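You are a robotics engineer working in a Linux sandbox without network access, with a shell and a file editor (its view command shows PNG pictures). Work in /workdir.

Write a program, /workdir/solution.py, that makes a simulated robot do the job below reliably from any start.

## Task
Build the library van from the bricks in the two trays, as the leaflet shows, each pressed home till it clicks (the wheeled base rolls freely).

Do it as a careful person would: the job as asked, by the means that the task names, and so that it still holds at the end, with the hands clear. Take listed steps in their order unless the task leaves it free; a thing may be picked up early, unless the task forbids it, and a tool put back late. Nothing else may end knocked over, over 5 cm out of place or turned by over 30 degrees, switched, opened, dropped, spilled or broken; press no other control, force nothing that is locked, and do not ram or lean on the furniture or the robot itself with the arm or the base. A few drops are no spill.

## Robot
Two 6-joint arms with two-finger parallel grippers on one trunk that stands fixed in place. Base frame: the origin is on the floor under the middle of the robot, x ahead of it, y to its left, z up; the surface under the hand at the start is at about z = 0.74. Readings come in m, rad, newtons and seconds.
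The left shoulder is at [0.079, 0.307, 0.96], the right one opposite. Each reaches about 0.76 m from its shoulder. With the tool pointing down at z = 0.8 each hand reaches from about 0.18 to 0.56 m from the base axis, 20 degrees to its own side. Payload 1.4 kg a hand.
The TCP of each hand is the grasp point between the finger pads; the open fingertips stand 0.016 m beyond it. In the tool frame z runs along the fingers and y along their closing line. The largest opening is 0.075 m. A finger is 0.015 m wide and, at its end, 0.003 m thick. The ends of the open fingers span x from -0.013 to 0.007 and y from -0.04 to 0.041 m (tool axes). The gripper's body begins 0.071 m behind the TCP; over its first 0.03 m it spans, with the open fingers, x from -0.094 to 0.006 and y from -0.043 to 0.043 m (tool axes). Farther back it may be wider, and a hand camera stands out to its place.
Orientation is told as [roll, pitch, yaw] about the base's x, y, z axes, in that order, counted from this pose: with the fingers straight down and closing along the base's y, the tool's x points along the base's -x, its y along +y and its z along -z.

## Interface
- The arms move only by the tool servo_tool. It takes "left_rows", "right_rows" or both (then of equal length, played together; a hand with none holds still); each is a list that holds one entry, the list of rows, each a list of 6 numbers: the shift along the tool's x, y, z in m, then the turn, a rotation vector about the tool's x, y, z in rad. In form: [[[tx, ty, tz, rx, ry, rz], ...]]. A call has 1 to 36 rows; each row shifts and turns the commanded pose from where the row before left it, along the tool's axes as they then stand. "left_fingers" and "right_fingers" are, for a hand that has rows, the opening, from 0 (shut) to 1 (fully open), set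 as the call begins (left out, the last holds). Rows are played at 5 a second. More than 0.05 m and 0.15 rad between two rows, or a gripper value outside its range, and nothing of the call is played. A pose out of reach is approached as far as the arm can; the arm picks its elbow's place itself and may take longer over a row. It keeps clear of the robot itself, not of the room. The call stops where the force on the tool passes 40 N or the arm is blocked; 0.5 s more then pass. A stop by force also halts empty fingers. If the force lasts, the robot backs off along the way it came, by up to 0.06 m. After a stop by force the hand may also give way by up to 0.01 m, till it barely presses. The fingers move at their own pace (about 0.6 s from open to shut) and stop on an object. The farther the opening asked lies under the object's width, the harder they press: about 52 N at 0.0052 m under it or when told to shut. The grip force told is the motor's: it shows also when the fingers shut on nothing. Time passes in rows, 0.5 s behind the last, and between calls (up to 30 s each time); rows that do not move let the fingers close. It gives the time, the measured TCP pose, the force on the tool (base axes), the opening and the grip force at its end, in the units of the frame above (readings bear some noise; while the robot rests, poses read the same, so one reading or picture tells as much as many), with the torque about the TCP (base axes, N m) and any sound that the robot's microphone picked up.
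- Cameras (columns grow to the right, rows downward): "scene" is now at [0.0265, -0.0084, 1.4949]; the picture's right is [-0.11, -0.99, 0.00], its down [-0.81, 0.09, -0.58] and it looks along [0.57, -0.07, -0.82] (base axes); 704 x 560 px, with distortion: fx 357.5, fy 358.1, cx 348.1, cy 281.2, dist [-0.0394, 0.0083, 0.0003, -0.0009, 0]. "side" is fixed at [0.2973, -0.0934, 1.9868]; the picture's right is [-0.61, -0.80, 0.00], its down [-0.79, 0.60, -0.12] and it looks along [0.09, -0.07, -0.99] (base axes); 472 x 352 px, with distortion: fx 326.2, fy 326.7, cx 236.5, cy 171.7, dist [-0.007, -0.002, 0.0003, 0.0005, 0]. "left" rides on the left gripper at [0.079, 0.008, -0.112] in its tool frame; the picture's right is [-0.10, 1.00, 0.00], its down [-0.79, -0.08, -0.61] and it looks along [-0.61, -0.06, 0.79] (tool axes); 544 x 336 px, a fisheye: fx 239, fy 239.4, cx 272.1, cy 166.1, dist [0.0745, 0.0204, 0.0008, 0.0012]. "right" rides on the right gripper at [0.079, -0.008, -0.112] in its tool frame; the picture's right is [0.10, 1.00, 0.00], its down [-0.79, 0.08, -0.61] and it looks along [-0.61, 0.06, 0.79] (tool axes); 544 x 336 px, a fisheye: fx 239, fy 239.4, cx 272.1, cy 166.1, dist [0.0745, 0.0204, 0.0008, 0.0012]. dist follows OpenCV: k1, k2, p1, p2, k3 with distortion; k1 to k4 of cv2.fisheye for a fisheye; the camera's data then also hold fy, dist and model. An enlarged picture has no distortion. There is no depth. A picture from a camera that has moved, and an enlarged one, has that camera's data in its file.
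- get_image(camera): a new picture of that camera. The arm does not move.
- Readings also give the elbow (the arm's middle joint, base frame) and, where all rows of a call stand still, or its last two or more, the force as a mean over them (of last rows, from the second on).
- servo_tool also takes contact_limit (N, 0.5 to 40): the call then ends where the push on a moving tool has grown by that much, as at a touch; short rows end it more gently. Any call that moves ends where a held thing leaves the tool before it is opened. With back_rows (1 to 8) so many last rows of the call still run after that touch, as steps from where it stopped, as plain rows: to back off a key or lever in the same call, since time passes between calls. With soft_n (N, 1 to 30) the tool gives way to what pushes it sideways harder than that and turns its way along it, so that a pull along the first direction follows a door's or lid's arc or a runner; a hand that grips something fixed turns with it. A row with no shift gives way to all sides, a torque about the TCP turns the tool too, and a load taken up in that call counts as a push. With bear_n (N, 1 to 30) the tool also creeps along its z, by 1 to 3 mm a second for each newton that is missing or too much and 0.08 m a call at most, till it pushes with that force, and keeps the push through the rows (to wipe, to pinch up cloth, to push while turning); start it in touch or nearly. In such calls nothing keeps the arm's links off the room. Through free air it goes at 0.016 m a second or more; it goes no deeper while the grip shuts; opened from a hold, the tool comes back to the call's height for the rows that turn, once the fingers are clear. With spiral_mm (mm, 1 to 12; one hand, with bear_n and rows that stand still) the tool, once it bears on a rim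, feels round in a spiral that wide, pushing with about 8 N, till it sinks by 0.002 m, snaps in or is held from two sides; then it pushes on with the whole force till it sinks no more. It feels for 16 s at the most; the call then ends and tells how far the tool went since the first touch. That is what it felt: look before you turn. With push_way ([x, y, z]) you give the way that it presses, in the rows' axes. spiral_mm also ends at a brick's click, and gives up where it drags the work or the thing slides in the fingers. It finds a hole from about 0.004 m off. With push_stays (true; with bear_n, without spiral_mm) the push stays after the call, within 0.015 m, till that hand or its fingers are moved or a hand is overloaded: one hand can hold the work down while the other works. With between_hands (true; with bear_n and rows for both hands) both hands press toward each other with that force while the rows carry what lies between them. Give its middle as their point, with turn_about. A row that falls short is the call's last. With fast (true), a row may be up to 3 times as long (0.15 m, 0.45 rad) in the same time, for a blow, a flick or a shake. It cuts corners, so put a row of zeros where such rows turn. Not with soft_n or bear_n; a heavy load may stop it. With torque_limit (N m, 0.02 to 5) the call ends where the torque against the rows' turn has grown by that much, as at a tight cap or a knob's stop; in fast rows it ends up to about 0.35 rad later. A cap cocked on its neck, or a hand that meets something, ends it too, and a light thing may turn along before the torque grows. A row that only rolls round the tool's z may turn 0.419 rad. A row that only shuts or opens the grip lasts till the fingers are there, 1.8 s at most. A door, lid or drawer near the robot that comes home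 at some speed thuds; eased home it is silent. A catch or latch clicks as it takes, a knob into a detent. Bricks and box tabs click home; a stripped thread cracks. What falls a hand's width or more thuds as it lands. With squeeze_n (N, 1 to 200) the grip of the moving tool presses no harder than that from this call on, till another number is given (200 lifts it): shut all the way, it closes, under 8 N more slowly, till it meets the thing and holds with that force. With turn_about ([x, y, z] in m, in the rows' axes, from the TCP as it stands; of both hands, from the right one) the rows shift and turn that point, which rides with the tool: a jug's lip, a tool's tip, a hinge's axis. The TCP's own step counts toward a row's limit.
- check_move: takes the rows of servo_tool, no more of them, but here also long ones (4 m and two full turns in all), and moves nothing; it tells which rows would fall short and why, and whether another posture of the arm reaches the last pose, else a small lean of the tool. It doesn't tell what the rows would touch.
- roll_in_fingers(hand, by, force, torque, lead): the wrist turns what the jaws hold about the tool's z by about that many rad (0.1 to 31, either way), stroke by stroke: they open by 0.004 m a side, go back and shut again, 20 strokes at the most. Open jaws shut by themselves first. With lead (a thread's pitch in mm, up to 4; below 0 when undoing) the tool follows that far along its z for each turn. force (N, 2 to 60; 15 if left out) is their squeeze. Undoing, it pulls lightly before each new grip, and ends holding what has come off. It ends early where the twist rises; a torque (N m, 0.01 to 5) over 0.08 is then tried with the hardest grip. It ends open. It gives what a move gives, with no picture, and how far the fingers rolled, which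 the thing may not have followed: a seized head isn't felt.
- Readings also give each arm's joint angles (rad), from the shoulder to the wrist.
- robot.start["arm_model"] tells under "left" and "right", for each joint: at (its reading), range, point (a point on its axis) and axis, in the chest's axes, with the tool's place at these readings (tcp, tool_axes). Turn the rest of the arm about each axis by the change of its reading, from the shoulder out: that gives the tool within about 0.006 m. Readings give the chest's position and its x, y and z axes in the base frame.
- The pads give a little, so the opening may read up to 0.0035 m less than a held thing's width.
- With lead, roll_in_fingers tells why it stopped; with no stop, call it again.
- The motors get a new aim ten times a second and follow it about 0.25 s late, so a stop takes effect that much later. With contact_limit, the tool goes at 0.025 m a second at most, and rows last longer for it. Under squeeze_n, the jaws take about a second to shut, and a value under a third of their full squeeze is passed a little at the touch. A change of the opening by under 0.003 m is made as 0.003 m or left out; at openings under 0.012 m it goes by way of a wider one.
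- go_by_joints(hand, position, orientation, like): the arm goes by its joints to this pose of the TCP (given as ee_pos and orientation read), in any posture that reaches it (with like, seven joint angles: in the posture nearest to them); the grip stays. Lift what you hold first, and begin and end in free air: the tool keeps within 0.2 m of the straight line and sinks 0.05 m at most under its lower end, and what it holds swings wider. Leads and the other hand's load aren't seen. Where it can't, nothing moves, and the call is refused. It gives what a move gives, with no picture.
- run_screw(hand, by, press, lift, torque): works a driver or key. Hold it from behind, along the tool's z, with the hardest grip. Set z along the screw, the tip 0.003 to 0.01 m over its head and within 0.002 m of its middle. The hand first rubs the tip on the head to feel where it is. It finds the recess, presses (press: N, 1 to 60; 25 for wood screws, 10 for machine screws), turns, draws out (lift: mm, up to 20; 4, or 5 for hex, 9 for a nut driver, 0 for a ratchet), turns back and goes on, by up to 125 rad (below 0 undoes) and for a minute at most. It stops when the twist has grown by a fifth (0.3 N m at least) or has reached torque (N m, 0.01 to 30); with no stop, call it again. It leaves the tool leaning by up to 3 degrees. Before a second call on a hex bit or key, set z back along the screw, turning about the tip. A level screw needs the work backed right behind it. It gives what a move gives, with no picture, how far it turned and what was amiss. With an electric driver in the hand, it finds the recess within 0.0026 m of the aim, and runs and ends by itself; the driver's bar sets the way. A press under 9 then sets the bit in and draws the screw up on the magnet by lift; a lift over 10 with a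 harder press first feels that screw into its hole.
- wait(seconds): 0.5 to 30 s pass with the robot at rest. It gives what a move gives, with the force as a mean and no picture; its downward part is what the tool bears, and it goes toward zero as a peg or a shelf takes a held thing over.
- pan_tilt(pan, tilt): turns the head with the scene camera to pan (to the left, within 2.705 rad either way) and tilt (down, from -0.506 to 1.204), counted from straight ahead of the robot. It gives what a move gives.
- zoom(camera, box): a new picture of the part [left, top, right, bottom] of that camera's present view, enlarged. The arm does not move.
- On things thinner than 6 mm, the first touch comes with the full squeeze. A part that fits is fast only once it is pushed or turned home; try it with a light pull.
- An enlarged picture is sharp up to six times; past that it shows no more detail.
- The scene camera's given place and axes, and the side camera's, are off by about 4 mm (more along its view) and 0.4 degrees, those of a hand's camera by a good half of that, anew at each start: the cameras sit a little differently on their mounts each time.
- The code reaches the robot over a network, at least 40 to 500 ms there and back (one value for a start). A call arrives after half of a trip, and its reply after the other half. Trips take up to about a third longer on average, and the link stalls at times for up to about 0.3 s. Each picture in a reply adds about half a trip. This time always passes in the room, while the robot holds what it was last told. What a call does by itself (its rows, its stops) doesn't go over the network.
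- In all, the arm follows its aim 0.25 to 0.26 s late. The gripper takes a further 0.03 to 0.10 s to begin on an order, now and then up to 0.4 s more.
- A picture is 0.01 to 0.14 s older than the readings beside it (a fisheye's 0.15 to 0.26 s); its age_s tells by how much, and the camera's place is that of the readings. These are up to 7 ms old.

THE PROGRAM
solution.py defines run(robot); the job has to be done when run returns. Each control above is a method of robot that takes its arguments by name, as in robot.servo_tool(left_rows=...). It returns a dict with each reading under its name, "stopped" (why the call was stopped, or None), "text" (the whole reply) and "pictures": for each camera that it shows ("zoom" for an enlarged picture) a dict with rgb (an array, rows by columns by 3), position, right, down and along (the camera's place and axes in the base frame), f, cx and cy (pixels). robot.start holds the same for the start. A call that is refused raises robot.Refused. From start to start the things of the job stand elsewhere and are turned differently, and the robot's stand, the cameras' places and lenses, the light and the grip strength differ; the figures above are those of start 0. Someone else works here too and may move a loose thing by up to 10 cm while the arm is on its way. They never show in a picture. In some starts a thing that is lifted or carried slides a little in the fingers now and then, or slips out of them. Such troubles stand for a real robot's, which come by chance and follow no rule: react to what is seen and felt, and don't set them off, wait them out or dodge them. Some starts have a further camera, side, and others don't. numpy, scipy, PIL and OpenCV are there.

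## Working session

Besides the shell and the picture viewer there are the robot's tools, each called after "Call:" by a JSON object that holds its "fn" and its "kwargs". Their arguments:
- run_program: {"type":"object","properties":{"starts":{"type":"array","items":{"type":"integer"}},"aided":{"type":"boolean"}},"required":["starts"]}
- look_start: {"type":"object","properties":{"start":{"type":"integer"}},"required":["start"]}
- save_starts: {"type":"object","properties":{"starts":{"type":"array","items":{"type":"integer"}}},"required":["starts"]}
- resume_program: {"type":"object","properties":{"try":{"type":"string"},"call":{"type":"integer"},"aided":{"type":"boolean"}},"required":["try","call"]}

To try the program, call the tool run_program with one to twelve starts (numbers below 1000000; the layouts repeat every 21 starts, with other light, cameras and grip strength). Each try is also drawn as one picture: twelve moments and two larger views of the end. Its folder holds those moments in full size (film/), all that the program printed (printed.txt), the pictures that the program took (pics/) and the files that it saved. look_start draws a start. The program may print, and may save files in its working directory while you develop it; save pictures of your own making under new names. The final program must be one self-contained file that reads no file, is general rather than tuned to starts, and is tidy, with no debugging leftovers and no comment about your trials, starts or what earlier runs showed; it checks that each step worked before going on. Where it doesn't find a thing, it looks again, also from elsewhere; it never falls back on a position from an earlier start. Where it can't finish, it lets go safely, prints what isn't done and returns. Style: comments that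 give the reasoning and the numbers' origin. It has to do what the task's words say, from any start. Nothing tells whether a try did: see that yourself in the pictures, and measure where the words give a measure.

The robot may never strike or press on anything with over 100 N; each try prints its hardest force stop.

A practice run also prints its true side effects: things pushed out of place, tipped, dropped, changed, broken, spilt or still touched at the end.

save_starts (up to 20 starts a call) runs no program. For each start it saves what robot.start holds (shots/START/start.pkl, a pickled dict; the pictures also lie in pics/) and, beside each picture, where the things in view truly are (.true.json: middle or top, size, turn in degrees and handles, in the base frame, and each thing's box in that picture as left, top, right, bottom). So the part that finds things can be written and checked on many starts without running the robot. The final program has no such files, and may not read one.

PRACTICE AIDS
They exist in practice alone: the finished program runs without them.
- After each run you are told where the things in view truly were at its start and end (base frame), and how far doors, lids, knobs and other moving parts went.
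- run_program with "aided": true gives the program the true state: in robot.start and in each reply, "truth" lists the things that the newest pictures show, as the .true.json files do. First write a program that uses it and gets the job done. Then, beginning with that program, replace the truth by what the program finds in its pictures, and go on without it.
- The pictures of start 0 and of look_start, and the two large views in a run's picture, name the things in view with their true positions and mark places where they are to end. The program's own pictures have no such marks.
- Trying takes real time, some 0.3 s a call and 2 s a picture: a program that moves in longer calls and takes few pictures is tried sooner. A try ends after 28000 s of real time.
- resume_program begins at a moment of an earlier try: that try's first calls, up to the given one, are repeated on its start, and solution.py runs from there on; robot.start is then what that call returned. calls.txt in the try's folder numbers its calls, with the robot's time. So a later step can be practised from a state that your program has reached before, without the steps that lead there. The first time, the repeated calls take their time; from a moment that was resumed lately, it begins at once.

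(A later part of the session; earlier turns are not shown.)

Call:
{"fn": "run_program", "kwargs": {"starts": [127,128,129,130,134,136,137,140,142,143,144,145]}}

```text
start 127: the program ran to its end; ended at 2748 s after 1364 calls; force stops 0; side effects: none; picture: runs/035_start127/film.png
truly, at the start (base frame, m): black wheeled base middle [0.48, -0.037, 0.758], turned 158.0 degrees; teal two-by-four brick middle [0.669, -0.353, 0.758], turned 177.0 degrees; teal two-by-four brick middle [0.476, -0.413, 0.758], turned 104.0 degrees; teal two-by-four brick middle [0.644, -0.049, 0.752], turned -73.0 degrees; teal two-by-four sloped brick middle [0.352, -0.147, 0.752], turned -48.0 degrees; red one-by-two brick middle [0.576, 0.06, 0.752], turned 20.0 degrees; yellow one-by-two brick middle [0.703, 0.364, 0.752], turned -130.0 degrees; blue one-by-two brick middle [0.592, 0.158, 0.758], turned 80.0 degrees; green one-by-two brick middle [0.641, -0.188, 0.752], turned -40.0 degrees; purple one-by-two brick middle [0.623, -0.421, 0.758], turned -64.0 degrees; orange one-by-two brick middle [0.366, 0.073, 0.752], turned 24.0 degrees; white one-by-two window frame middle [0.33, -0.334, 0.761], turned 108.0 degrees; white one-by-two window frame middle [0.337, -0.384, 0.761], turned -118.0 degrees; white one-by-four window frame middle [0.331, -0.242, 0.761], turned -89.0 degrees; white one-by-four window frame middle [0.437, -0.149, 0.761], turned 14.0 degrees; teal two-by-four building plate middle [0.549, 0.309, 0.751], turned -7.0 degrees
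truly, at the end (base frame, m): black wheeled base middle [0.425, -0.149, 0.758], turned -68.0 degrees; teal two-by-four brick middle [0.427, -0.113, 0.784], turned -68.0 degrees; teal two-by-four brick middle [0.398, -0.126, 0.784], turned -68.0 degrees; teal two-by-four brick middle [0.431, -0.164, 0.784], turned -158.0 degrees; teal two-by-four sloped brick middle [0.443, -0.193, 0.784], turned -68.0 degrees; red one-by-two brick middle [0.41, -0.112, 0.803], turned -158.0 degrees; yellow one-by-two brick middle [0.416, -0.127, 0.803], turned 22.0 degrees; blue one-by-two brick middle [0.422, -0.142, 0.803], turned -158.0 degrees; green one-by-two brick middle [0.41, -0.112, 0.822], turned 22.0 degrees; purple one-by-two brick middle [0.416, -0.127, 0.822], turned 22.0 degrees; orange one-by-two brick middle [0.422, -0.142, 0.822], turned -158.0 degrees; white one-by-two window frame middle [0.409, -0.173, 0.813], turned 112.0 degrees; white one-by-two window frame middle [0.453, -0.155, 0.813], turned 113.0 degrees; white one-by-four window frame middle [0.404, -0.097, 0.813], turned -158.0 degrees; white one-by-four window frame middle [0.44, -0.186, 0.812], turned -158.0 degrees; teal two-by-four building plate middle [0.428, -0.113, 0.835], turned 112.0 degrees
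Starting the step anew: the teal slope 2x4 is not where it was.

start 128: the program ran to its end; ended at 2601 s after 1225 calls; force stops 0; side effects: none; picture: runs/035_start128/film.png
truly, at the start (base frame, m): black wheeled base middle [0.463, 0.006, 0.758], turned -157.0 degrees; teal two-by-four brick middle [0.54, -0.123, 0.752], turned -123.0 degrees; teal two-by-four brick middle [0.298, -0.518, 0.752], turned 3.0 degrees; teal two-by-four brick middle [0.653, -0.009, 0.752], turned 72.0 degrees; teal two-by-four sloped brick middle [0.315, -0.09, 0.752], turned 2.0 degrees; red one-by-two brick middle [0.459, 0.25, 0.758], turned -22.0 degrees; yellow one-by-two brick middle [0.49, 0.477, 0.752], turned 81.0 degrees; blue one-by-two brick middle [0.435, 0.325, 0.758], turned -174.0 degrees; green one-by-two brick middle [0.436, -0.458, 0.752], turned -101.0 degrees; purple one-by-two brick middle [0.58, -0.036, 0.752], turned 76.0 degrees; orange one-by-two brick middle [0.333, 0.201, 0.758], turned -31.0 degrees; white one-by-two window frame middle [0.43, -0.092, 0.761], turned 16.0 degrees; white one-by-two window frame middle [0.324, -0.471, 0.761], turned 151.0 degrees; white one-by-four window frame middle [0.554, -0.286, 0.767], turned -86.0 degrees; white one-by-four window frame middle [0.386, -0.289, 0.767], turned 96.0 degrees; teal two-by-four building plate middle [0.581, 0.369, 0.751], turned 81.0 degrees
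truly, at the end (base frame, m): black wheeled base middle [0.363, 0.074, 0.758], turned 47.0 degrees; teal two-by-four brick middle [0.396, 0.087, 0.784], turned -133.0 degrees; teal two-by-four brick middle [0.373, 0.109, 0.784], turned 47.0 degrees; teal two-by-four brick middle [0.352, 0.063, 0.784], turned 137.0 degrees; teal two-by-four sloped brick middle [0.33, 0.039, 0.784], turned -133.0 degrees; red one-by-two brick middle [0.39, 0.104, 0.803], turned -43.0 degrees; yellow one-by-two brick middle [0.379, 0.092, 0.803], turned -43.0 degrees; blue one-by-two brick middle [0.368, 0.08, 0.803], turned 137.0 degrees; green one-by-two brick middle [0.39, 0.103, 0.822], turned -44.0 degrees; purple one-by-two brick middle [0.379, 0.092, 0.822], turned -43.0 degrees; orange one-by-two brick middle [0.368, 0.08, 0.822], turned 137.0 degrees; white one-by-two window frame middle [0.369, 0.046, 0.812], turned 47.0 degrees; white one-by-two window frame middle [0.334, 0.079, 0.813], turned 47.0 degrees; white one-by-four window frame middle [0.401, 0.115, 0.813], turned -43.0 degrees; white one-by-four window frame middle [0.335, 0.045, 0.813], turned -43.0 degrees; teal two-by-four building plate middle [0.396, 0.087, 0.835], turned 47.0 degrees
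Starting the step anew: the teal brick 2x4 is not where it was.

start 129: the program ran to its end; ended at 3074 s after 1502 calls; force stops 0; side effects: none; picture: runs/035_start129/film.png
truly, at the start (base frame, m): black wheeled base middle [0.51, 0.001, 0.758], turned -91.0 degrees; teal two-by-four brick middle [0.285, -0.397, 0.752], turned -103.0 degrees; teal two-by-four brick middle [0.576, -0.271, 0.758], turned 135.0 degrees; teal two-by-four brick middle [0.382, -0.026, 0.752], turned 30.0 degrees; teal two-by-four sloped brick middle [0.495, -0.118, 0.752], turned 162.0 degrees; red one-by-two brick middle [0.573, 0.391, 0.758], turned -9.0 degrees; yellow one-by-two brick middle [0.51, 0.373, 0.758], turned -24.0 degrees; blue one-by-two brick middle [0.617, 0.083, 0.752], turned 75.0 degrees; green one-by-two brick middle [0.387, 0.041, 0.752], turned 15.0 degrees; purple one-by-two brick middle [0.575, -0.423, 0.758], turned -24.0 degrees; orange one-by-two brick middle [0.341, 0.36, 0.758], turned -35.0 degrees; white one-by-two window frame middle [0.313, -0.005, 0.761], turned 120.0 degrees; white one-by-two window frame middle [0.28, -0.173, 0.761], turned -123.0 degrees; white one-by-four window frame middle [0.609, -0.068, 0.761], turned -17.0 degrees; white one-by-four window frame middle [0.468, -0.313, 0.767], turned -58.0 degrees; teal two-by-four building plate middle [0.544, 0.492, 0.745], turned -149.0 degrees
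truly, at the end (base frame, m): black wheeled base middle [0.37, -0.142, 0.758], turned -58.0 degrees; teal two-by-four brick middle [0.4, -0.161, 0.784], turned -58.0 degrees; teal two-by-four brick middle [0.361, -0.129, 0.784], turned -148.0 degrees; teal two-by-four brick middle [0.373, -0.178, 0.784], turned -58.0 degrees; teal two-by-four sloped brick middle [0.344, -0.102, 0.784], turned 122.0 degrees; red one-by-two brick middle [0.391, -0.176, 0.803], turned -147.0 degrees; yellow one-by-two brick middle [0.383, -0.162, 0.803], turned 33.0 degrees; blue one-by-two brick middle [0.374, -0.149, 0.803], turned -147.0 degrees; green one-by-two brick middle [0.391, -0.176, 0.822], turned -147.0 degrees; purple one-by-two brick middle [0.383, -0.162, 0.822], turned -147.0 degrees; orange one-by-two brick middle [0.374, -0.149, 0.822], turned -147.0 degrees; white one-by-two window frame middle [0.341, -0.142, 0.813], turned 123.0 degrees; white one-by-two window frame middle [0.382, -0.116, 0.813], turned 122.0 degrees; white one-by-four window frame middle [0.4, -0.189, 0.813], turned 33.0 degrees; white one-by-four window frame middle [0.348, -0.109, 0.813], turned 33.0 degrees; teal two-by-four building plate middle [0.4, -0.161, 0.835], turned -57.0 degrees
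Starting the step anew: the red brick 1x2 has to be taken in another way.

start 130: the program ran to its end; ended at 3182 s after 1306 calls; force stops 0; side effects: none; picture: runs/035_start130/film.png
truly, at the start (base frame, m): black wheeled base middle [0.548, -0.062, 0.758], turned 174.0 degrees; teal two-by-four brick middle [0.602, -0.461, 0.758], turned 32.0 degrees; teal two-by-four brick middle [0.564, -0.173, 0.752], turned 98.0 degrees; teal two-by-four brick middle [0.288, 0.106, 0.752], turned -153.0 degrees; teal two-by-four sloped brick middle [0.295, -0.425, 0.752], turned -170.0 degrees; red one-by-two brick middle [0.543, 0.444, 0.752], turned -97.0 degrees; yellow one-by-two brick middle [0.609, 0.309, 0.758], turned 178.0 degrees; blue one-by-two brick middle [0.502, 0.18, 0.758], turned -134.0 degrees; green one-by-two brick middle [0.418, -0.148, 0.752], turned -51.0 degrees; purple one-by-two brick middle [0.452, -0.441, 0.758], turned -59.0 degrees; orange one-by-two brick middle [0.635, 0.272, 0.758], turned -83.0 degrees; white one-by-two window frame middle [0.499, -0.182, 0.761], turned 59.0 degrees; white one-by-two window frame middle [0.261, -0.309, 0.761], turned 30.0 degrees; white one-by-four window frame middle [0.573, -0.334, 0.767], turned -8.0 degrees; white one-by-four window frame middle [0.605, -0.286, 0.767], turned -162.0 degrees; teal two-by-four building plate middle [0.367, 0.475, 0.745], turned 154.0 degrees
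truly, at the end (base frame, m): black wheeled base middle [0.349, -0.14, 0.758], turned -61.0 degrees; teal two-by-four brick middle [0.356, -0.154, 0.784], turned 29.0 degrees; teal two-by-four brick middle [0.347, -0.104, 0.784], turned 119.0 degrees; teal two-by-four brick middle [0.319, -0.12, 0.784], turned 119.0 degrees; teal two-by-four sloped brick middle [0.372, -0.182, 0.784], turned -61.0 degrees; red one-by-two brick middle [0.329, -0.105, 0.803], turned -151.0 degrees; yellow one-by-two brick middle [0.337, -0.119, 0.803], turned 29.0 degrees; blue one-by-two brick middle [0.345, -0.133, 0.803], turned -151.0 degrees; green one-by-two brick middle [0.329, -0.105, 0.822], turned 29.0 degrees; purple one-by-two brick middle [0.337, -0.119, 0.822], turned -151.0 degrees; orange one-by-two brick middle [0.345, -0.133, 0.822], turned 29.0 degrees; white one-by-two window frame middle [0.336, -0.165, 0.813], turned -61.0 degrees; white one-by-two window frame middle [0.377, -0.142, 0.813], turned -61.0 degrees; white one-by-four window frame middle [0.368, -0.175, 0.813], turned 29.0 degrees; white one-by-four window frame middle [0.321, -0.091, 0.813], turned 29.0 degrees; teal two-by-four building plate middle [0.347, -0.104, 0.835], turned 119.0 degrees

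start 134: the program ran to its end; ended at 2751 s after 1341 calls; force stops 0; side effects: none; picture: runs/035_start134/film.png
truly, at the start (base frame, m): black wheeled base middle [0.58, 0.006, 0.758], turned 165.0 degrees; teal two-by-four brick middle [0.553, -0.528, 0.752], turned -28.0 degrees; teal two-by-four brick middle [0.646, -0.339, 0.758], turned -79.0 degrees; teal two-by-four brick middle [0.609, 0.338, 0.758], turned -76.0 degrees; teal two-by-four sloped brick middle [0.43, 0.005, 0.752], turned -179.0 degrees; red one-by-two brick middle [0.68, 0.4, 0.758], turned -156.0 degrees; yellow one-by-two brick middle [0.575, 0.253, 0.758], turned -77.0 degrees; blue one-by-two brick middle [0.374, 0.374, 0.752], turned 158.0 degrees; green one-by-two brick middle [0.432, -0.215, 0.758], turned 148.0 degrees; purple one-by-two brick middle [0.431, -0.354, 0.758], turned 78.0 degrees; orange one-by-two brick middle [0.56, 0.407, 0.758], turned 169.0 degrees; white one-by-two window frame middle [0.531, -0.088, 0.761], turned 141.0 degrees; white one-by-two window frame middle [0.361, -0.37, 0.761], turned 89.0 degrees; white one-by-four window frame middle [0.576, -0.32, 0.767], turned -174.0 degrees; white one-by-four window frame middle [0.701, 0.011, 0.761], turned -57.0 degrees; teal two-by-four building plate middle [0.595, 0.133, 0.745], turned -115.0 degrees
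truly, at the end (base frame, m): black wheeled base middle [0.465, -0.244, 0.764], turned -85.0 degrees; teal two-by-four brick middle [0.447, -0.213, 0.79], turned 95.0 degrees; teal two-by-four brick middle [0.467, -0.26, 0.79], turned -175.0 degrees; teal two-by-four brick middle [0.478, -0.211, 0.79], turned 95.0 degrees; teal two-by-four sloped brick middle [0.47, -0.292, 0.79], turned -85.0 degrees; red one-by-two brick middle [0.462, -0.204, 0.809], turned 5.0 degrees; yellow one-by-two brick middle [0.463, -0.22, 0.809], turned 5.0 degrees; blue one-by-two brick middle [0.465, -0.236, 0.809], turned -175.0 degrees; green one-by-two brick middle [0.462, -0.204, 0.828], turned -175.0 degrees; purple one-by-two brick middle [0.463, -0.22, 0.828], turned 5.0 degrees; orange one-by-two brick middle [0.465, -0.236, 0.828], turned -175.0 degrees; white one-by-two window frame middle [0.491, -0.258, 0.818], turned -85.0 degrees; white one-by-two window frame middle [0.443, -0.262, 0.819], turned 95.0 degrees; white one-by-four window frame middle [0.469, -0.284, 0.819], turned 5.0 degrees; white one-by-four window frame middle [0.46, -0.188, 0.819], turned 5.0 degrees; teal two-by-four building plate middle [0.478, -0.211, 0.841], turned 95.0 degrees
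Starting the step anew: the white window 1x4 has to be taken in another way.

start 136: the program ran to its end; ended at 3100 s after 1308 calls; force stops 0; side effects: none; picture: runs/035_start136/film.png
truly, at the start (base frame, m): black wheeled base middle [0.525, 0.053, 0.758], turned 10.0 degrees; teal two-by-four brick middle [0.582, -0.355, 0.758], turned -175.0 degrees; teal two-by-four brick middle [0.5, -0.435, 0.752], turned -113.0 degrees; teal two-by-four brick middle [0.367, -0.011, 0.752], turned 83.0 degrees; teal two-by-four sloped brick middle [0.655, 0.004, 0.752], turned 10.0 degrees; red one-by-two brick middle [0.37, 0.539, 0.752], turned 9.0 degrees; yellow one-by-two brick middle [0.542, 0.278, 0.758], turned 175.0 degrees; blue one-by-two brick middle [0.631, 0.441, 0.758], turned 74.0 degrees; green one-by-two brick middle [0.391, -0.465, 0.752], turned -125.0 degrees; purple one-by-two brick middle [0.654, -0.066, 0.752], turned 169.0 degrees; orange one-by-two brick middle [0.324, 0.469, 0.752], turned -77.0 degrees; white one-by-two window frame middle [0.548, -0.312, 0.767], turned 179.0 degrees; white one-by-two window frame middle [0.449, -0.236, 0.767], turned -2.0 degrees; white one-by-four window frame middle [0.453, -0.188, 0.767], turned -9.0 degrees; white one-by-four window frame middle [0.507, -0.051, 0.761], turned 175.0 degrees; teal two-by-four building plate middle [0.464, 0.573, 0.745], turned 29.0 degrees
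truly, at the end (base frame, m): black wheeled base middle [0.386, 0.103, 0.758], turned 60.0 degrees; teal two-by-four brick middle [0.394, 0.117, 0.784], turned -30.0 degrees; teal two-by-four brick middle [0.384, 0.067, 0.784], turned 60.0 degrees; teal two-by-four brick middle [0.356, 0.083, 0.784], turned 60.0 degrees; teal two-by-four sloped brick middle [0.41, 0.144, 0.784], turned 60.0 degrees; red one-by-two brick middle [0.366, 0.068, 0.803], turned 150.0 degrees; yellow one-by-two brick middle [0.374, 0.082, 0.803], turned -30.0 degrees; blue one-by-two brick middle [0.382, 0.096, 0.803], turned 151.0 degrees; green one-by-two brick middle [0.366, 0.068, 0.822], turned 150.0 degrees; purple one-by-two brick middle [0.374, 0.082, 0.822], turned 151.0 degrees; orange one-by-two brick middle [0.382, 0.096, 0.822], turned -29.0 degrees; white one-by-two window frame middle [0.415, 0.105, 0.812], turned 60.0 degrees; white one-by-two window frame middle [0.373, 0.128, 0.813], turned 60.0 degrees; white one-by-four window frame middle [0.406, 0.137, 0.813], turned 150.0 degrees; white one-by-four window frame middle [0.358, 0.054, 0.813], turned 150.0 degrees; teal two-by-four building plate middle [0.384, 0.067, 0.835], turned 60.0 degrees
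Starting the step anew: the teal brick 2x4 is not where it was.

start 137: the program ran to its end; ended at 2705 s after 1251 calls; force stops 0; side effects: none; picture: runs/035_start137/film.png
truly, at the start (base frame, m): black wheeled base middle [0.58, -0.123, 0.758], turned 158.0 degrees; teal two-by-four brick middle [0.59, -0.433, 0.758], turned 141.0 degrees; teal two-by-four brick middle [0.509, -0.321, 0.758], turned -96.0 degrees; teal two-by-four brick middle [0.412, -0.028, 0.752], turned 114.0 degrees; teal two-by-four sloped brick middle [0.595, -0.323, 0.758], turned -113.0 degrees; red one-by-two brick middle [0.532, 0.284, 0.758], turned 103.0 degrees; yellow one-by-two brick middle [0.332, -0.069, 0.752], turned 155.0 degrees; blue one-by-two brick middle [0.427, 0.376, 0.752], turned -152.0 degrees; green one-by-two brick middle [0.546, -0.507, 0.758], turned 1.0 degrees; purple one-by-two brick middle [0.393, -0.203, 0.752], turned -160.0 degrees; orange one-by-two brick middle [0.288, 0.05, 0.752], turned 169.0 degrees; white one-by-two window frame middle [0.396, -0.144, 0.761], turned -30.0 degrees; white one-by-two window frame middle [0.301, -0.576, 0.761], turned -140.0 degrees; white one-by-four window frame middle [0.464, -0.199, 0.761], turned -82.0 degrees; white one-by-four window frame middle [0.485, -0.449, 0.767], turned 146.0 degrees; teal two-by-four building plate middle [0.554, 0.159, 0.751], turned 24.0 degrees
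truly, at the end (base frame, m): black wheeled base middle [0.338, -0.137, 0.758], turned -63.0 degrees; teal two-by-four brick middle [0.345, -0.151, 0.784], turned 27.0 degrees; teal two-by-four brick middle [0.309, -0.116, 0.784], turned 117.0 degrees; teal two-by-four brick middle [0.337, -0.101, 0.784], turned 117.0 degrees; teal two-by-four sloped brick middle [0.36, -0.179, 0.784], turned -63.0 degrees; red one-by-two brick middle [0.32, -0.101, 0.803], turned -153.0 degrees; yellow one-by-two brick middle [0.327, -0.115, 0.803], turned 27.0 degrees; blue one-by-two brick middle [0.334, -0.13, 0.803], turned -153.0 degrees; green one-by-two brick middle [0.319, -0.101, 0.822], turned 27.0 degrees; purple one-by-two brick middle [0.327, -0.115, 0.822], turned -153.0 degrees; orange one-by-two brick middle [0.334, -0.13, 0.822], turned 27.0 degrees; white one-by-two window frame middle [0.366, -0.14, 0.812], turned -62.0 degrees; white one-by-two window frame middle [0.324, -0.162, 0.813], turned 118.0 degrees; white one-by-four window frame middle [0.356, -0.172, 0.812], turned -153.0 degrees; white one-by-four window frame middle [0.312, -0.087, 0.813], turned -153.0 degrees; teal two-by-four building plate middle [0.337, -0.101, 0.835], turned -63.0 degrees

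start 140: the program ran to its end; ended at 2905 s after 1348 calls; force stops 0; side effects: none; picture: runs/035_start140/film.png
truly, at the start (base frame, m): black wheeled base middle [0.559, -0.065, 0.758], turned 93.0 degrees; teal two-by-four brick middle [0.398, -0.483, 0.758], turned 147.0 degrees; teal two-by-four brick middle [0.57, -0.313, 0.758], turned -178.0 degrees; teal two-by-four brick middle [0.325, 0.238, 0.752], turned 179.0 degrees; teal two-by-four sloped brick middle [0.457, -0.137, 0.752], turned -84.0 degrees; red one-by-two brick middle [0.41, 0.254, 0.758], turned -5.0 degrees; yellow one-by-two brick middle [0.614, 0.26, 0.758], turned -12.0 degrees; blue one-by-two brick middle [0.572, 0.297, 0.758], turned -77.0 degrees; green one-by-two brick middle [0.374, -0.143, 0.752], turned 99.0 degrees; purple one-by-two brick middle [0.594, -0.413, 0.758], turned 58.0 degrees; orange one-by-two brick middle [0.341, 0.374, 0.752], turned 141.0 degrees; white one-by-two window frame middle [0.473, -0.2, 0.761], turned -165.0 degrees; white one-by-two window frame middle [0.445, -0.594, 0.761], turned 166.0 degrees; white one-by-four window frame middle [0.527, -0.403, 0.767], turned -132.0 degrees; white one-by-four window frame middle [0.313, -0.412, 0.761], turned 81.0 degrees; teal two-by-four building plate middle [0.567, 0.111, 0.751], turned -127.0 degrees
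truly, at the end (base frame, m): black wheeled base middle [0.388, -0.161, 0.758], turned 113.0 degrees; teal two-by-four brick middle [0.386, -0.197, 0.784], turned 113.0 degrees; teal two-by-four brick middle [0.382, -0.146, 0.784], turned 23.0 degrees; teal two-by-four brick middle [0.415, -0.184, 0.784], turned -67.0 degrees; teal two-by-four sloped brick middle [0.369, -0.117, 0.784], turned 113.0 degrees; red one-by-two brick middle [0.404, -0.198, 0.803], turned -157.0 degrees; yellow one-by-two brick middle [0.397, -0.183, 0.803], turned 23.0 degrees; blue one-by-two brick middle [0.391, -0.168, 0.803], turned -157.0 degrees; green one-by-two brick middle [0.404, -0.198, 0.822], turned 23.0 degrees; purple one-by-two brick middle [0.397, -0.183, 0.822], turned -157.0 degrees; orange one-by-two brick middle [0.391, -0.168, 0.822], turned 23.0 degrees; white one-by-two window frame middle [0.36, -0.156, 0.813], turned -67.0 degrees; white one-by-two window frame middle [0.404, -0.137, 0.813], turned 113.0 degrees; white one-by-four window frame middle [0.41, -0.212, 0.813], turned -157.0 degrees; white one-by-four window frame middle [0.372, -0.124, 0.813], turned -157.0 degrees; teal two-by-four building plate middle [0.415, -0.184, 0.835], turned 113.0 degrees

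start 142: the program ran to its end; ended at 3064 s after 1391 calls; force stops 0; side effects: none; picture: runs/035_start142/film.png
truly, at the start (base frame, m): black wheeled base middle [0.534, -0.041, 0.758], turned 73.0 degrees; teal two-by-four brick middle [0.604, -0.231, 0.752], turned 96.0 degrees; teal two-by-four brick middle [0.444, -0.198, 0.752], turned 51.0 degrees; teal two-by-four brick middle [0.453, 0.207, 0.758], turned 64.0 degrees; teal two-by-four sloped brick middle [0.664, -0.168, 0.752], turned -172.0 degrees; red one-by-two brick middle [0.659, 0.029, 0.752], turned 22.0 degrees; yellow one-by-two brick middle [0.403, 0.125, 0.758], turned 164.0 degrees; blue one-by-two brick middle [0.635, 0.195, 0.758], turned -94.0 degrees; green one-by-two brick middle [0.539, -0.519, 0.758], turned 91.0 degrees; purple one-by-two brick middle [0.359, -0.108, 0.752], turned -73.0 degrees; orange one-by-two brick middle [0.491, 0.429, 0.752], turned 44.0 degrees; white one-by-two window frame middle [0.411, -0.518, 0.767], turned -171.0 degrees; white one-by-two window frame middle [0.646, -0.387, 0.767], turned 82.0 degrees; white one-by-four window frame middle [0.521, -0.18, 0.761], turned -148.0 degrees; white one-by-four window frame middle [0.342, -0.207, 0.761], turned 172.0 degrees; teal two-by-four building plate middle [0.316, 0.139, 0.745], turned 81.0 degrees
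truly, at the end (base frame, m): black wheeled base middle [0.401, -0.207, 0.758], turned 110.0 degrees; teal two-by-four brick middle [0.396, -0.192, 0.784], turned -160.0 degrees; teal two-by-four brick middle [0.397, -0.243, 0.784], turned -70.0 degrees; teal two-by-four brick middle [0.427, -0.232, 0.784], turned 110.0 degrees; teal two-by-four sloped brick middle [0.385, -0.162, 0.784], turned 110.0 degrees; red one-by-two brick middle [0.415, -0.245, 0.803], turned 20.0 degrees; yellow one-by-two brick middle [0.409, -0.23, 0.803], turned 20.0 degrees; blue one-by-two brick middle [0.404, -0.215, 0.803], turned 20.0 degrees; green one-by-two brick middle [0.415, -0.245, 0.822], turned 20.0 degrees; purple one-by-two brick middle [0.409, -0.23, 0.822], turned 20.0 degrees; orange one-by-two brick middle [0.404, -0.215, 0.822], turned -160.0 degrees; white one-by-two window frame middle [0.373, -0.2, 0.813], turned -71.0 degrees; white one-by-two window frame middle [0.419, -0.184, 0.813], turned -70.0 degrees; white one-by-four window frame middle [0.42, -0.26, 0.812], turned 20.0 degrees; white one-by-four window frame middle [0.388, -0.169, 0.812], turned -160.0 degrees; teal two-by-four building plate middle [0.427, -0.232, 0.835], turned -70.0 degrees
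Starting the step anew: the teal brick 2x4 is not where it was.

start 143: the program ran to its end; ended at 2633 s after 1255 calls; force stops 0; side effects: none; picture: runs/035_start143/film.png
truly, at the start (base frame, m): black wheeled base middle [0.456, 0.005, 0.758], turned -3.0 degrees; teal two-by-four brick middle [0.503, -0.228, 0.758], turned 6.0 degrees; teal two-by-four brick middle [0.581, -0.481, 0.752], turned -29.0 degrees; teal two-by-four brick middle [0.424, 0.101, 0.752], turned -8.0 degrees; teal two-by-four sloped brick middle [0.343, -0.093, 0.752], turned 106.0 degrees; red one-by-two brick middle [0.452, 0.208, 0.758], turned -121.0 degrees; yellow one-by-two brick middle [0.284, 0.349, 0.752], turned -91.0 degrees; blue one-by-two brick middle [0.343, 0.36, 0.758], turned 78.0 degrees; green one-by-two brick middle [0.263, -0.306, 0.752], turned -52.0 degrees; purple one-by-two brick middle [0.517, -0.118, 0.752], turned 53.0 degrees; orange one-by-two brick middle [0.283, 0.247, 0.752], turned -56.0 degrees; white one-by-two window frame middle [0.456, -0.519, 0.761], turned 107.0 degrees; white one-by-two window frame middle [0.566, -0.293, 0.767], turned 4.0 degrees; white one-by-four window frame middle [0.275, -0.221, 0.761], turned 159.0 degrees; white one-by-four window frame middle [0.323, 0.091, 0.761], turned -72.0 degrees; teal two-by-four building plate middle [0.569, 0.391, 0.751], turned -53.0 degrees
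truly, at the end (base frame, m): black wheeled base middle [0.339, 0.052, 0.758], turned -130.0 degrees; teal two-by-four brick middle [0.331, 0.017, 0.784], turned 50.0 degrees; teal two-by-four brick middle [0.349, 0.064, 0.784], turned 140.0 degrees; teal two-by-four brick middle [0.306, 0.037, 0.784], turned 50.0 degrees; teal two-by-four sloped brick middle [0.37, 0.088, 0.784], turned 50.0 degrees; red one-by-two brick middle [0.313, 0.021, 0.803], turned 140.0 degrees; yellow one-by-two brick middle [0.324, 0.033, 0.803], turned -40.0 degrees; blue one-by-two brick middle [0.334, 0.046, 0.803], turned 140.0 degrees; green one-by-two brick middle [0.313, 0.021, 0.822], turned -40.0 degrees; purple one-by-two brick middle [0.324, 0.033, 0.822], turned 140.0 degrees; orange one-by-two brick middle [0.334, 0.045, 0.822], turned -40.0 degrees; white one-by-two window frame middle [0.331, 0.079, 0.813], turned -130.0 degrees; white one-by-two window frame middle [0.368, 0.048, 0.812], turned 50.0 degrees; white one-by-four window frame middle [0.303, 0.009, 0.813], turned -40.0 degrees; white one-by-four window frame middle [0.365, 0.082, 0.812], turned 140.0 degrees; teal two-by-four building plate middle [0.306, 0.037, 0.835], turned -130.0 degrees

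start 144: the program ran to its end; ended at 2876 s after 1133 calls; force stops 0; side effects: none; picture: runs/035_start144/film.png
truly, at the start (base frame, m): black wheeled base middle [0.504, 0.009, 0.758], turned -73.0 degrees; teal two-by-four brick middle [0.477, -0.391, 0.758], turned -175.0 degrees; teal two-by-four brick middle [0.373, -0.088, 0.752], turned -139.0 degrees; teal two-by-four brick middle [0.4, 0.046, 0.752], turned -68.0 degrees; teal two-by-four sloped brick middle [0.285, -0.014, 0.752], turned -99.0 degrees; red one-by-two brick middle [0.619, 0.04, 0.752], turned 91.0 degrees; yellow one-by-two brick middle [0.333, 0.365, 0.758], turned -56.0 degrees; blue one-by-two brick middle [0.377, 0.155, 0.752], turned -127.0 degrees; green one-by-two brick middle [0.555, -0.336, 0.758], turned -135.0 degrees; purple one-by-two brick middle [0.425, -0.264, 0.758], turned -150.0 degrees; orange one-by-two brick middle [0.368, 0.255, 0.758], turned 17.0 degrees; white one-by-two window frame middle [0.656, -0.01, 0.761], turned 64.0 degrees; white one-by-two window frame middle [0.548, -0.4, 0.767], turned 87.0 degrees; white one-by-four window frame middle [0.565, -0.207, 0.767], turned -6.0 degrees; white one-by-four window frame middle [0.379, -0.03, 0.761], turned -1.0 degrees; teal two-by-four building plate middle [0.646, 0.542, 0.745], turned 147.0 degrees
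truly, at the end (base frame, m): black wheeled base middle [0.35, 0.111, 0.758], turned -122.0 degrees; teal two-by-four brick middle [0.358, 0.124, 0.784], turned -32.0 degrees; teal two-by-four brick middle [0.347, 0.075, 0.784], turned 58.0 degrees; teal two-by-four brick middle [0.319, 0.092, 0.784], turned 58.0 degrees; teal two-by-four sloped brick middle [0.375, 0.152, 0.784], turned 58.0 degrees; red one-by-two brick middle [0.329, 0.077, 0.803], turned 148.0 degrees; yellow one-by-two brick middle [0.337, 0.09, 0.803], turned -32.0 degrees; blue one-by-two brick middle [0.346, 0.104, 0.803], turned -32.0 degrees; green one-by-two brick middle [0.329, 0.077, 0.822], turned 148.0 degrees; purple one-by-two brick middle [0.337, 0.09, 0.822], turned -31.0 degrees; orange one-by-two brick middle [0.346, 0.104, 0.822], turned 148.0 degrees; white one-by-two window frame middle [0.379, 0.112, 0.813], turned 58.0 degrees; white one-by-two window frame middle [0.338, 0.137, 0.813], turned 58.0 degrees; white one-by-four window frame middle [0.321, 0.063, 0.813], turned 148.0 degrees; white one-by-four window frame middle [0.371, 0.145, 0.813], turned 148.0 degrees; teal two-by-four building plate middle [0.347, 0.075, 0.835], turned 58.0 degrees
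Starting the step anew: the teal plate 2x4 is not where it was.
Starting the step anew: the yellow slope 2x2 has to be taken in another way.

start 145: the program ran to its end; ended at 2967 s after 1197 calls; force stops 0; side effects: none; picture: runs/035_start145/film.png
truly, at the start (base frame, m): black wheeled base middle [0.55, -0.121, 0.758], turned -151.0 degrees; teal two-by-four brick middle [0.445, -0.599, 0.752], turned -154.0 degrees; teal two-by-four brick middle [0.363, -0.159, 0.752], turned -97.0 degrees; teal two-by-four brick middle [0.643, 0.401, 0.752], turned 25.0 degrees; teal two-by-four sloped brick middle [0.496, -0.387, 0.758], turned -163.0 degrees; red one-by-two brick middle [0.28, -0.001, 0.752], turned 160.0 degrees; yellow one-by-two brick middle [0.431, 0.157, 0.758], turned -107.0 degrees; blue one-by-two brick middle [0.574, 0.287, 0.758], turned 58.0 degrees; green one-by-two brick middle [0.571, -0.401, 0.758], turned -67.0 degrees; purple one-by-two brick middle [0.572, -0.334, 0.758], turned -126.0 degrees; orange one-by-two brick middle [0.433, 0.088, 0.758], turned -8.0 degrees; white one-by-two window frame middle [0.334, -0.523, 0.767], turned 171.0 degrees; white one-by-two window frame middle [0.407, -0.414, 0.767], turned 136.0 degrees; white one-by-four window frame middle [0.454, -0.23, 0.761], turned 24.0 degrees; white one-by-four window frame middle [0.294, -0.203, 0.761], turned 56.0 degrees; teal two-by-four building plate middle [0.556, 0.184, 0.751], turned 122.0 degrees
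truly, at the end (base frame, m): black wheeled base middle [0.402, -0.173, 0.758], turned -67.0 degrees; teal two-by-four brick middle [0.43, -0.196, 0.784], turned -67.0 degrees; teal two-by-four brick middle [0.4, -0.208, 0.784], turned 113.0 degrees; teal two-by-four brick middle [0.396, -0.158, 0.784], turned 23.0 degrees; teal two-by-four sloped brick middle [0.384, -0.129, 0.784], turned 113.0 degrees; red one-by-two brick middle [0.418, -0.21, 0.803], turned 23.0 degrees; yellow one-by-two brick middle [0.412, -0.195, 0.803], turned -157.0 degrees; blue one-by-two brick middle [0.406, -0.18, 0.803], turned 23.0 degrees; green one-by-two brick middle [0.418, -0.21, 0.822], turned -157.0 degrees; purple one-by-two brick middle [0.412, -0.195, 0.822], turned -157.0 degrees; orange one-by-two brick middle [0.405, -0.18, 0.822], turned -157.0 degrees; white one-by-two window frame middle [0.418, -0.149, 0.813], turned -67.0 degrees; white one-by-two window frame middle [0.374, -0.167, 0.813], turned -67.0 degrees; white one-by-four window frame middle [0.387, -0.136, 0.813], turned -157.0 degrees; white one-by-four window frame middle [0.424, -0.224, 0.813], turned -157.0 degrees; teal two-by-four building plate middle [0.43, -0.196, 0.835], turned -67.0 degrees
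Starting the step anew: the yellow brick 1x2 has to be taken in another way.
```

```bash
cd /workdir; for d in runs/035_*; do echo "$d clicks=$(grep -c 'HEARD what=click' $d/notes.txt) pops=$(grep -c 'HEARD what=pop' $d/notes.txt) other=$(grep 'HEARD' $d/notes.txt | grep -vc 'click\|pop') seated=$(grep -c SEATED $d/notes.txt) missed=$(grep -c MISSED $d/notes.txt) finish=$(grep -c FINISH $d/notes.txt) stuck=$(grep -c STUCK $d/notes.txt) trouble=$(grep -c TROUBLE $d/notes.txt) tb=$(grep -c Traceback $d/notes.txt) left=$(grep 'LATCHED' $d/notes.txt | grep -vc 'left=0') search=$(grep -c SEARCH $d/notes.txt)"; done; ls runs/035_start127 runs/035_start127/film
```

```text
runs/035_start127 clicks=20 pops=0 other=0 seated=20 missed=0 finish=9 stuck=0 trouble=1 tb=0 left=0 search=0
runs/035_start128 clicks=20 pops=0 other=0 seated=20 missed=0 finish=8 stuck=0 trouble=1 tb=0 left=0 search=0
runs/035_start129 clicks=20 pops=1 other=0 seated=20 missed=1 finish=24 stuck=0 trouble=1 tb=0 left=1 search=0
runs/035_start130 clicks=20 pops=0 other=0 seated=20 missed=1 finish=15 stuck=0 trouble=0 tb=0 left=0 search=0
runs/035_start134 clicks=21 pops=1 other=0 seated=20 missed=4 finish=12 stuck=0 trouble=1 tb=0 left=0 search=0
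runs/035_start136 clicks=20 pops=0 other=0 seated=20 missed=2 finish=11 stuck=0 trouble=1 tb=0 left=0 search=0
runs/035_start137 clicks=21 pops=0 other=0 seated=20 missed=1 finish=13 stuck=0 trouble=0 tb=0 left=0 search=0
runs/035_start140 clicks=21 pops=0 other=0 seated=20 missed=0 finish=8 stuck=0 trouble=0 tb=0 left=0 search=0
runs/035_start142 clicks=23 pops=2 other=0 seated=20 missed=0 finish=11 stuck=0 trouble=1 tb=0 left=0 search=0
runs/035_start143 clicks=22 pops=2 other=0 seated=20 missed=1 finish=9 stuck=0 trouble=0 tb=0 left=0 search=0
runs/035_start144 clicks=21 pops=1 other=0 seated=20 missed=0 finish=10 stuck=0 trouble=2 tb=0 left=0 search=0
runs/035_start145 clicks=20 pops=0 other=0 seated=20 missed=0 finish=6 stuck=0 trouble=1 tb=0 left=0 search=0
runs/035_start127:
calls.txt
ck
film
film.png
fits
keep.pkl
log.pkl
notes.txt
pics
printed.txt
solution.py

runs/035_start127/film:
00_0s.png
01_69s.png
02_152s.png
03_256s.png
04_395s.png
05_610s.png
06_989s.png
07_1217s.png
08_1508s.png
09_1858s.png
10_2287s.png
11_2748s.png
```

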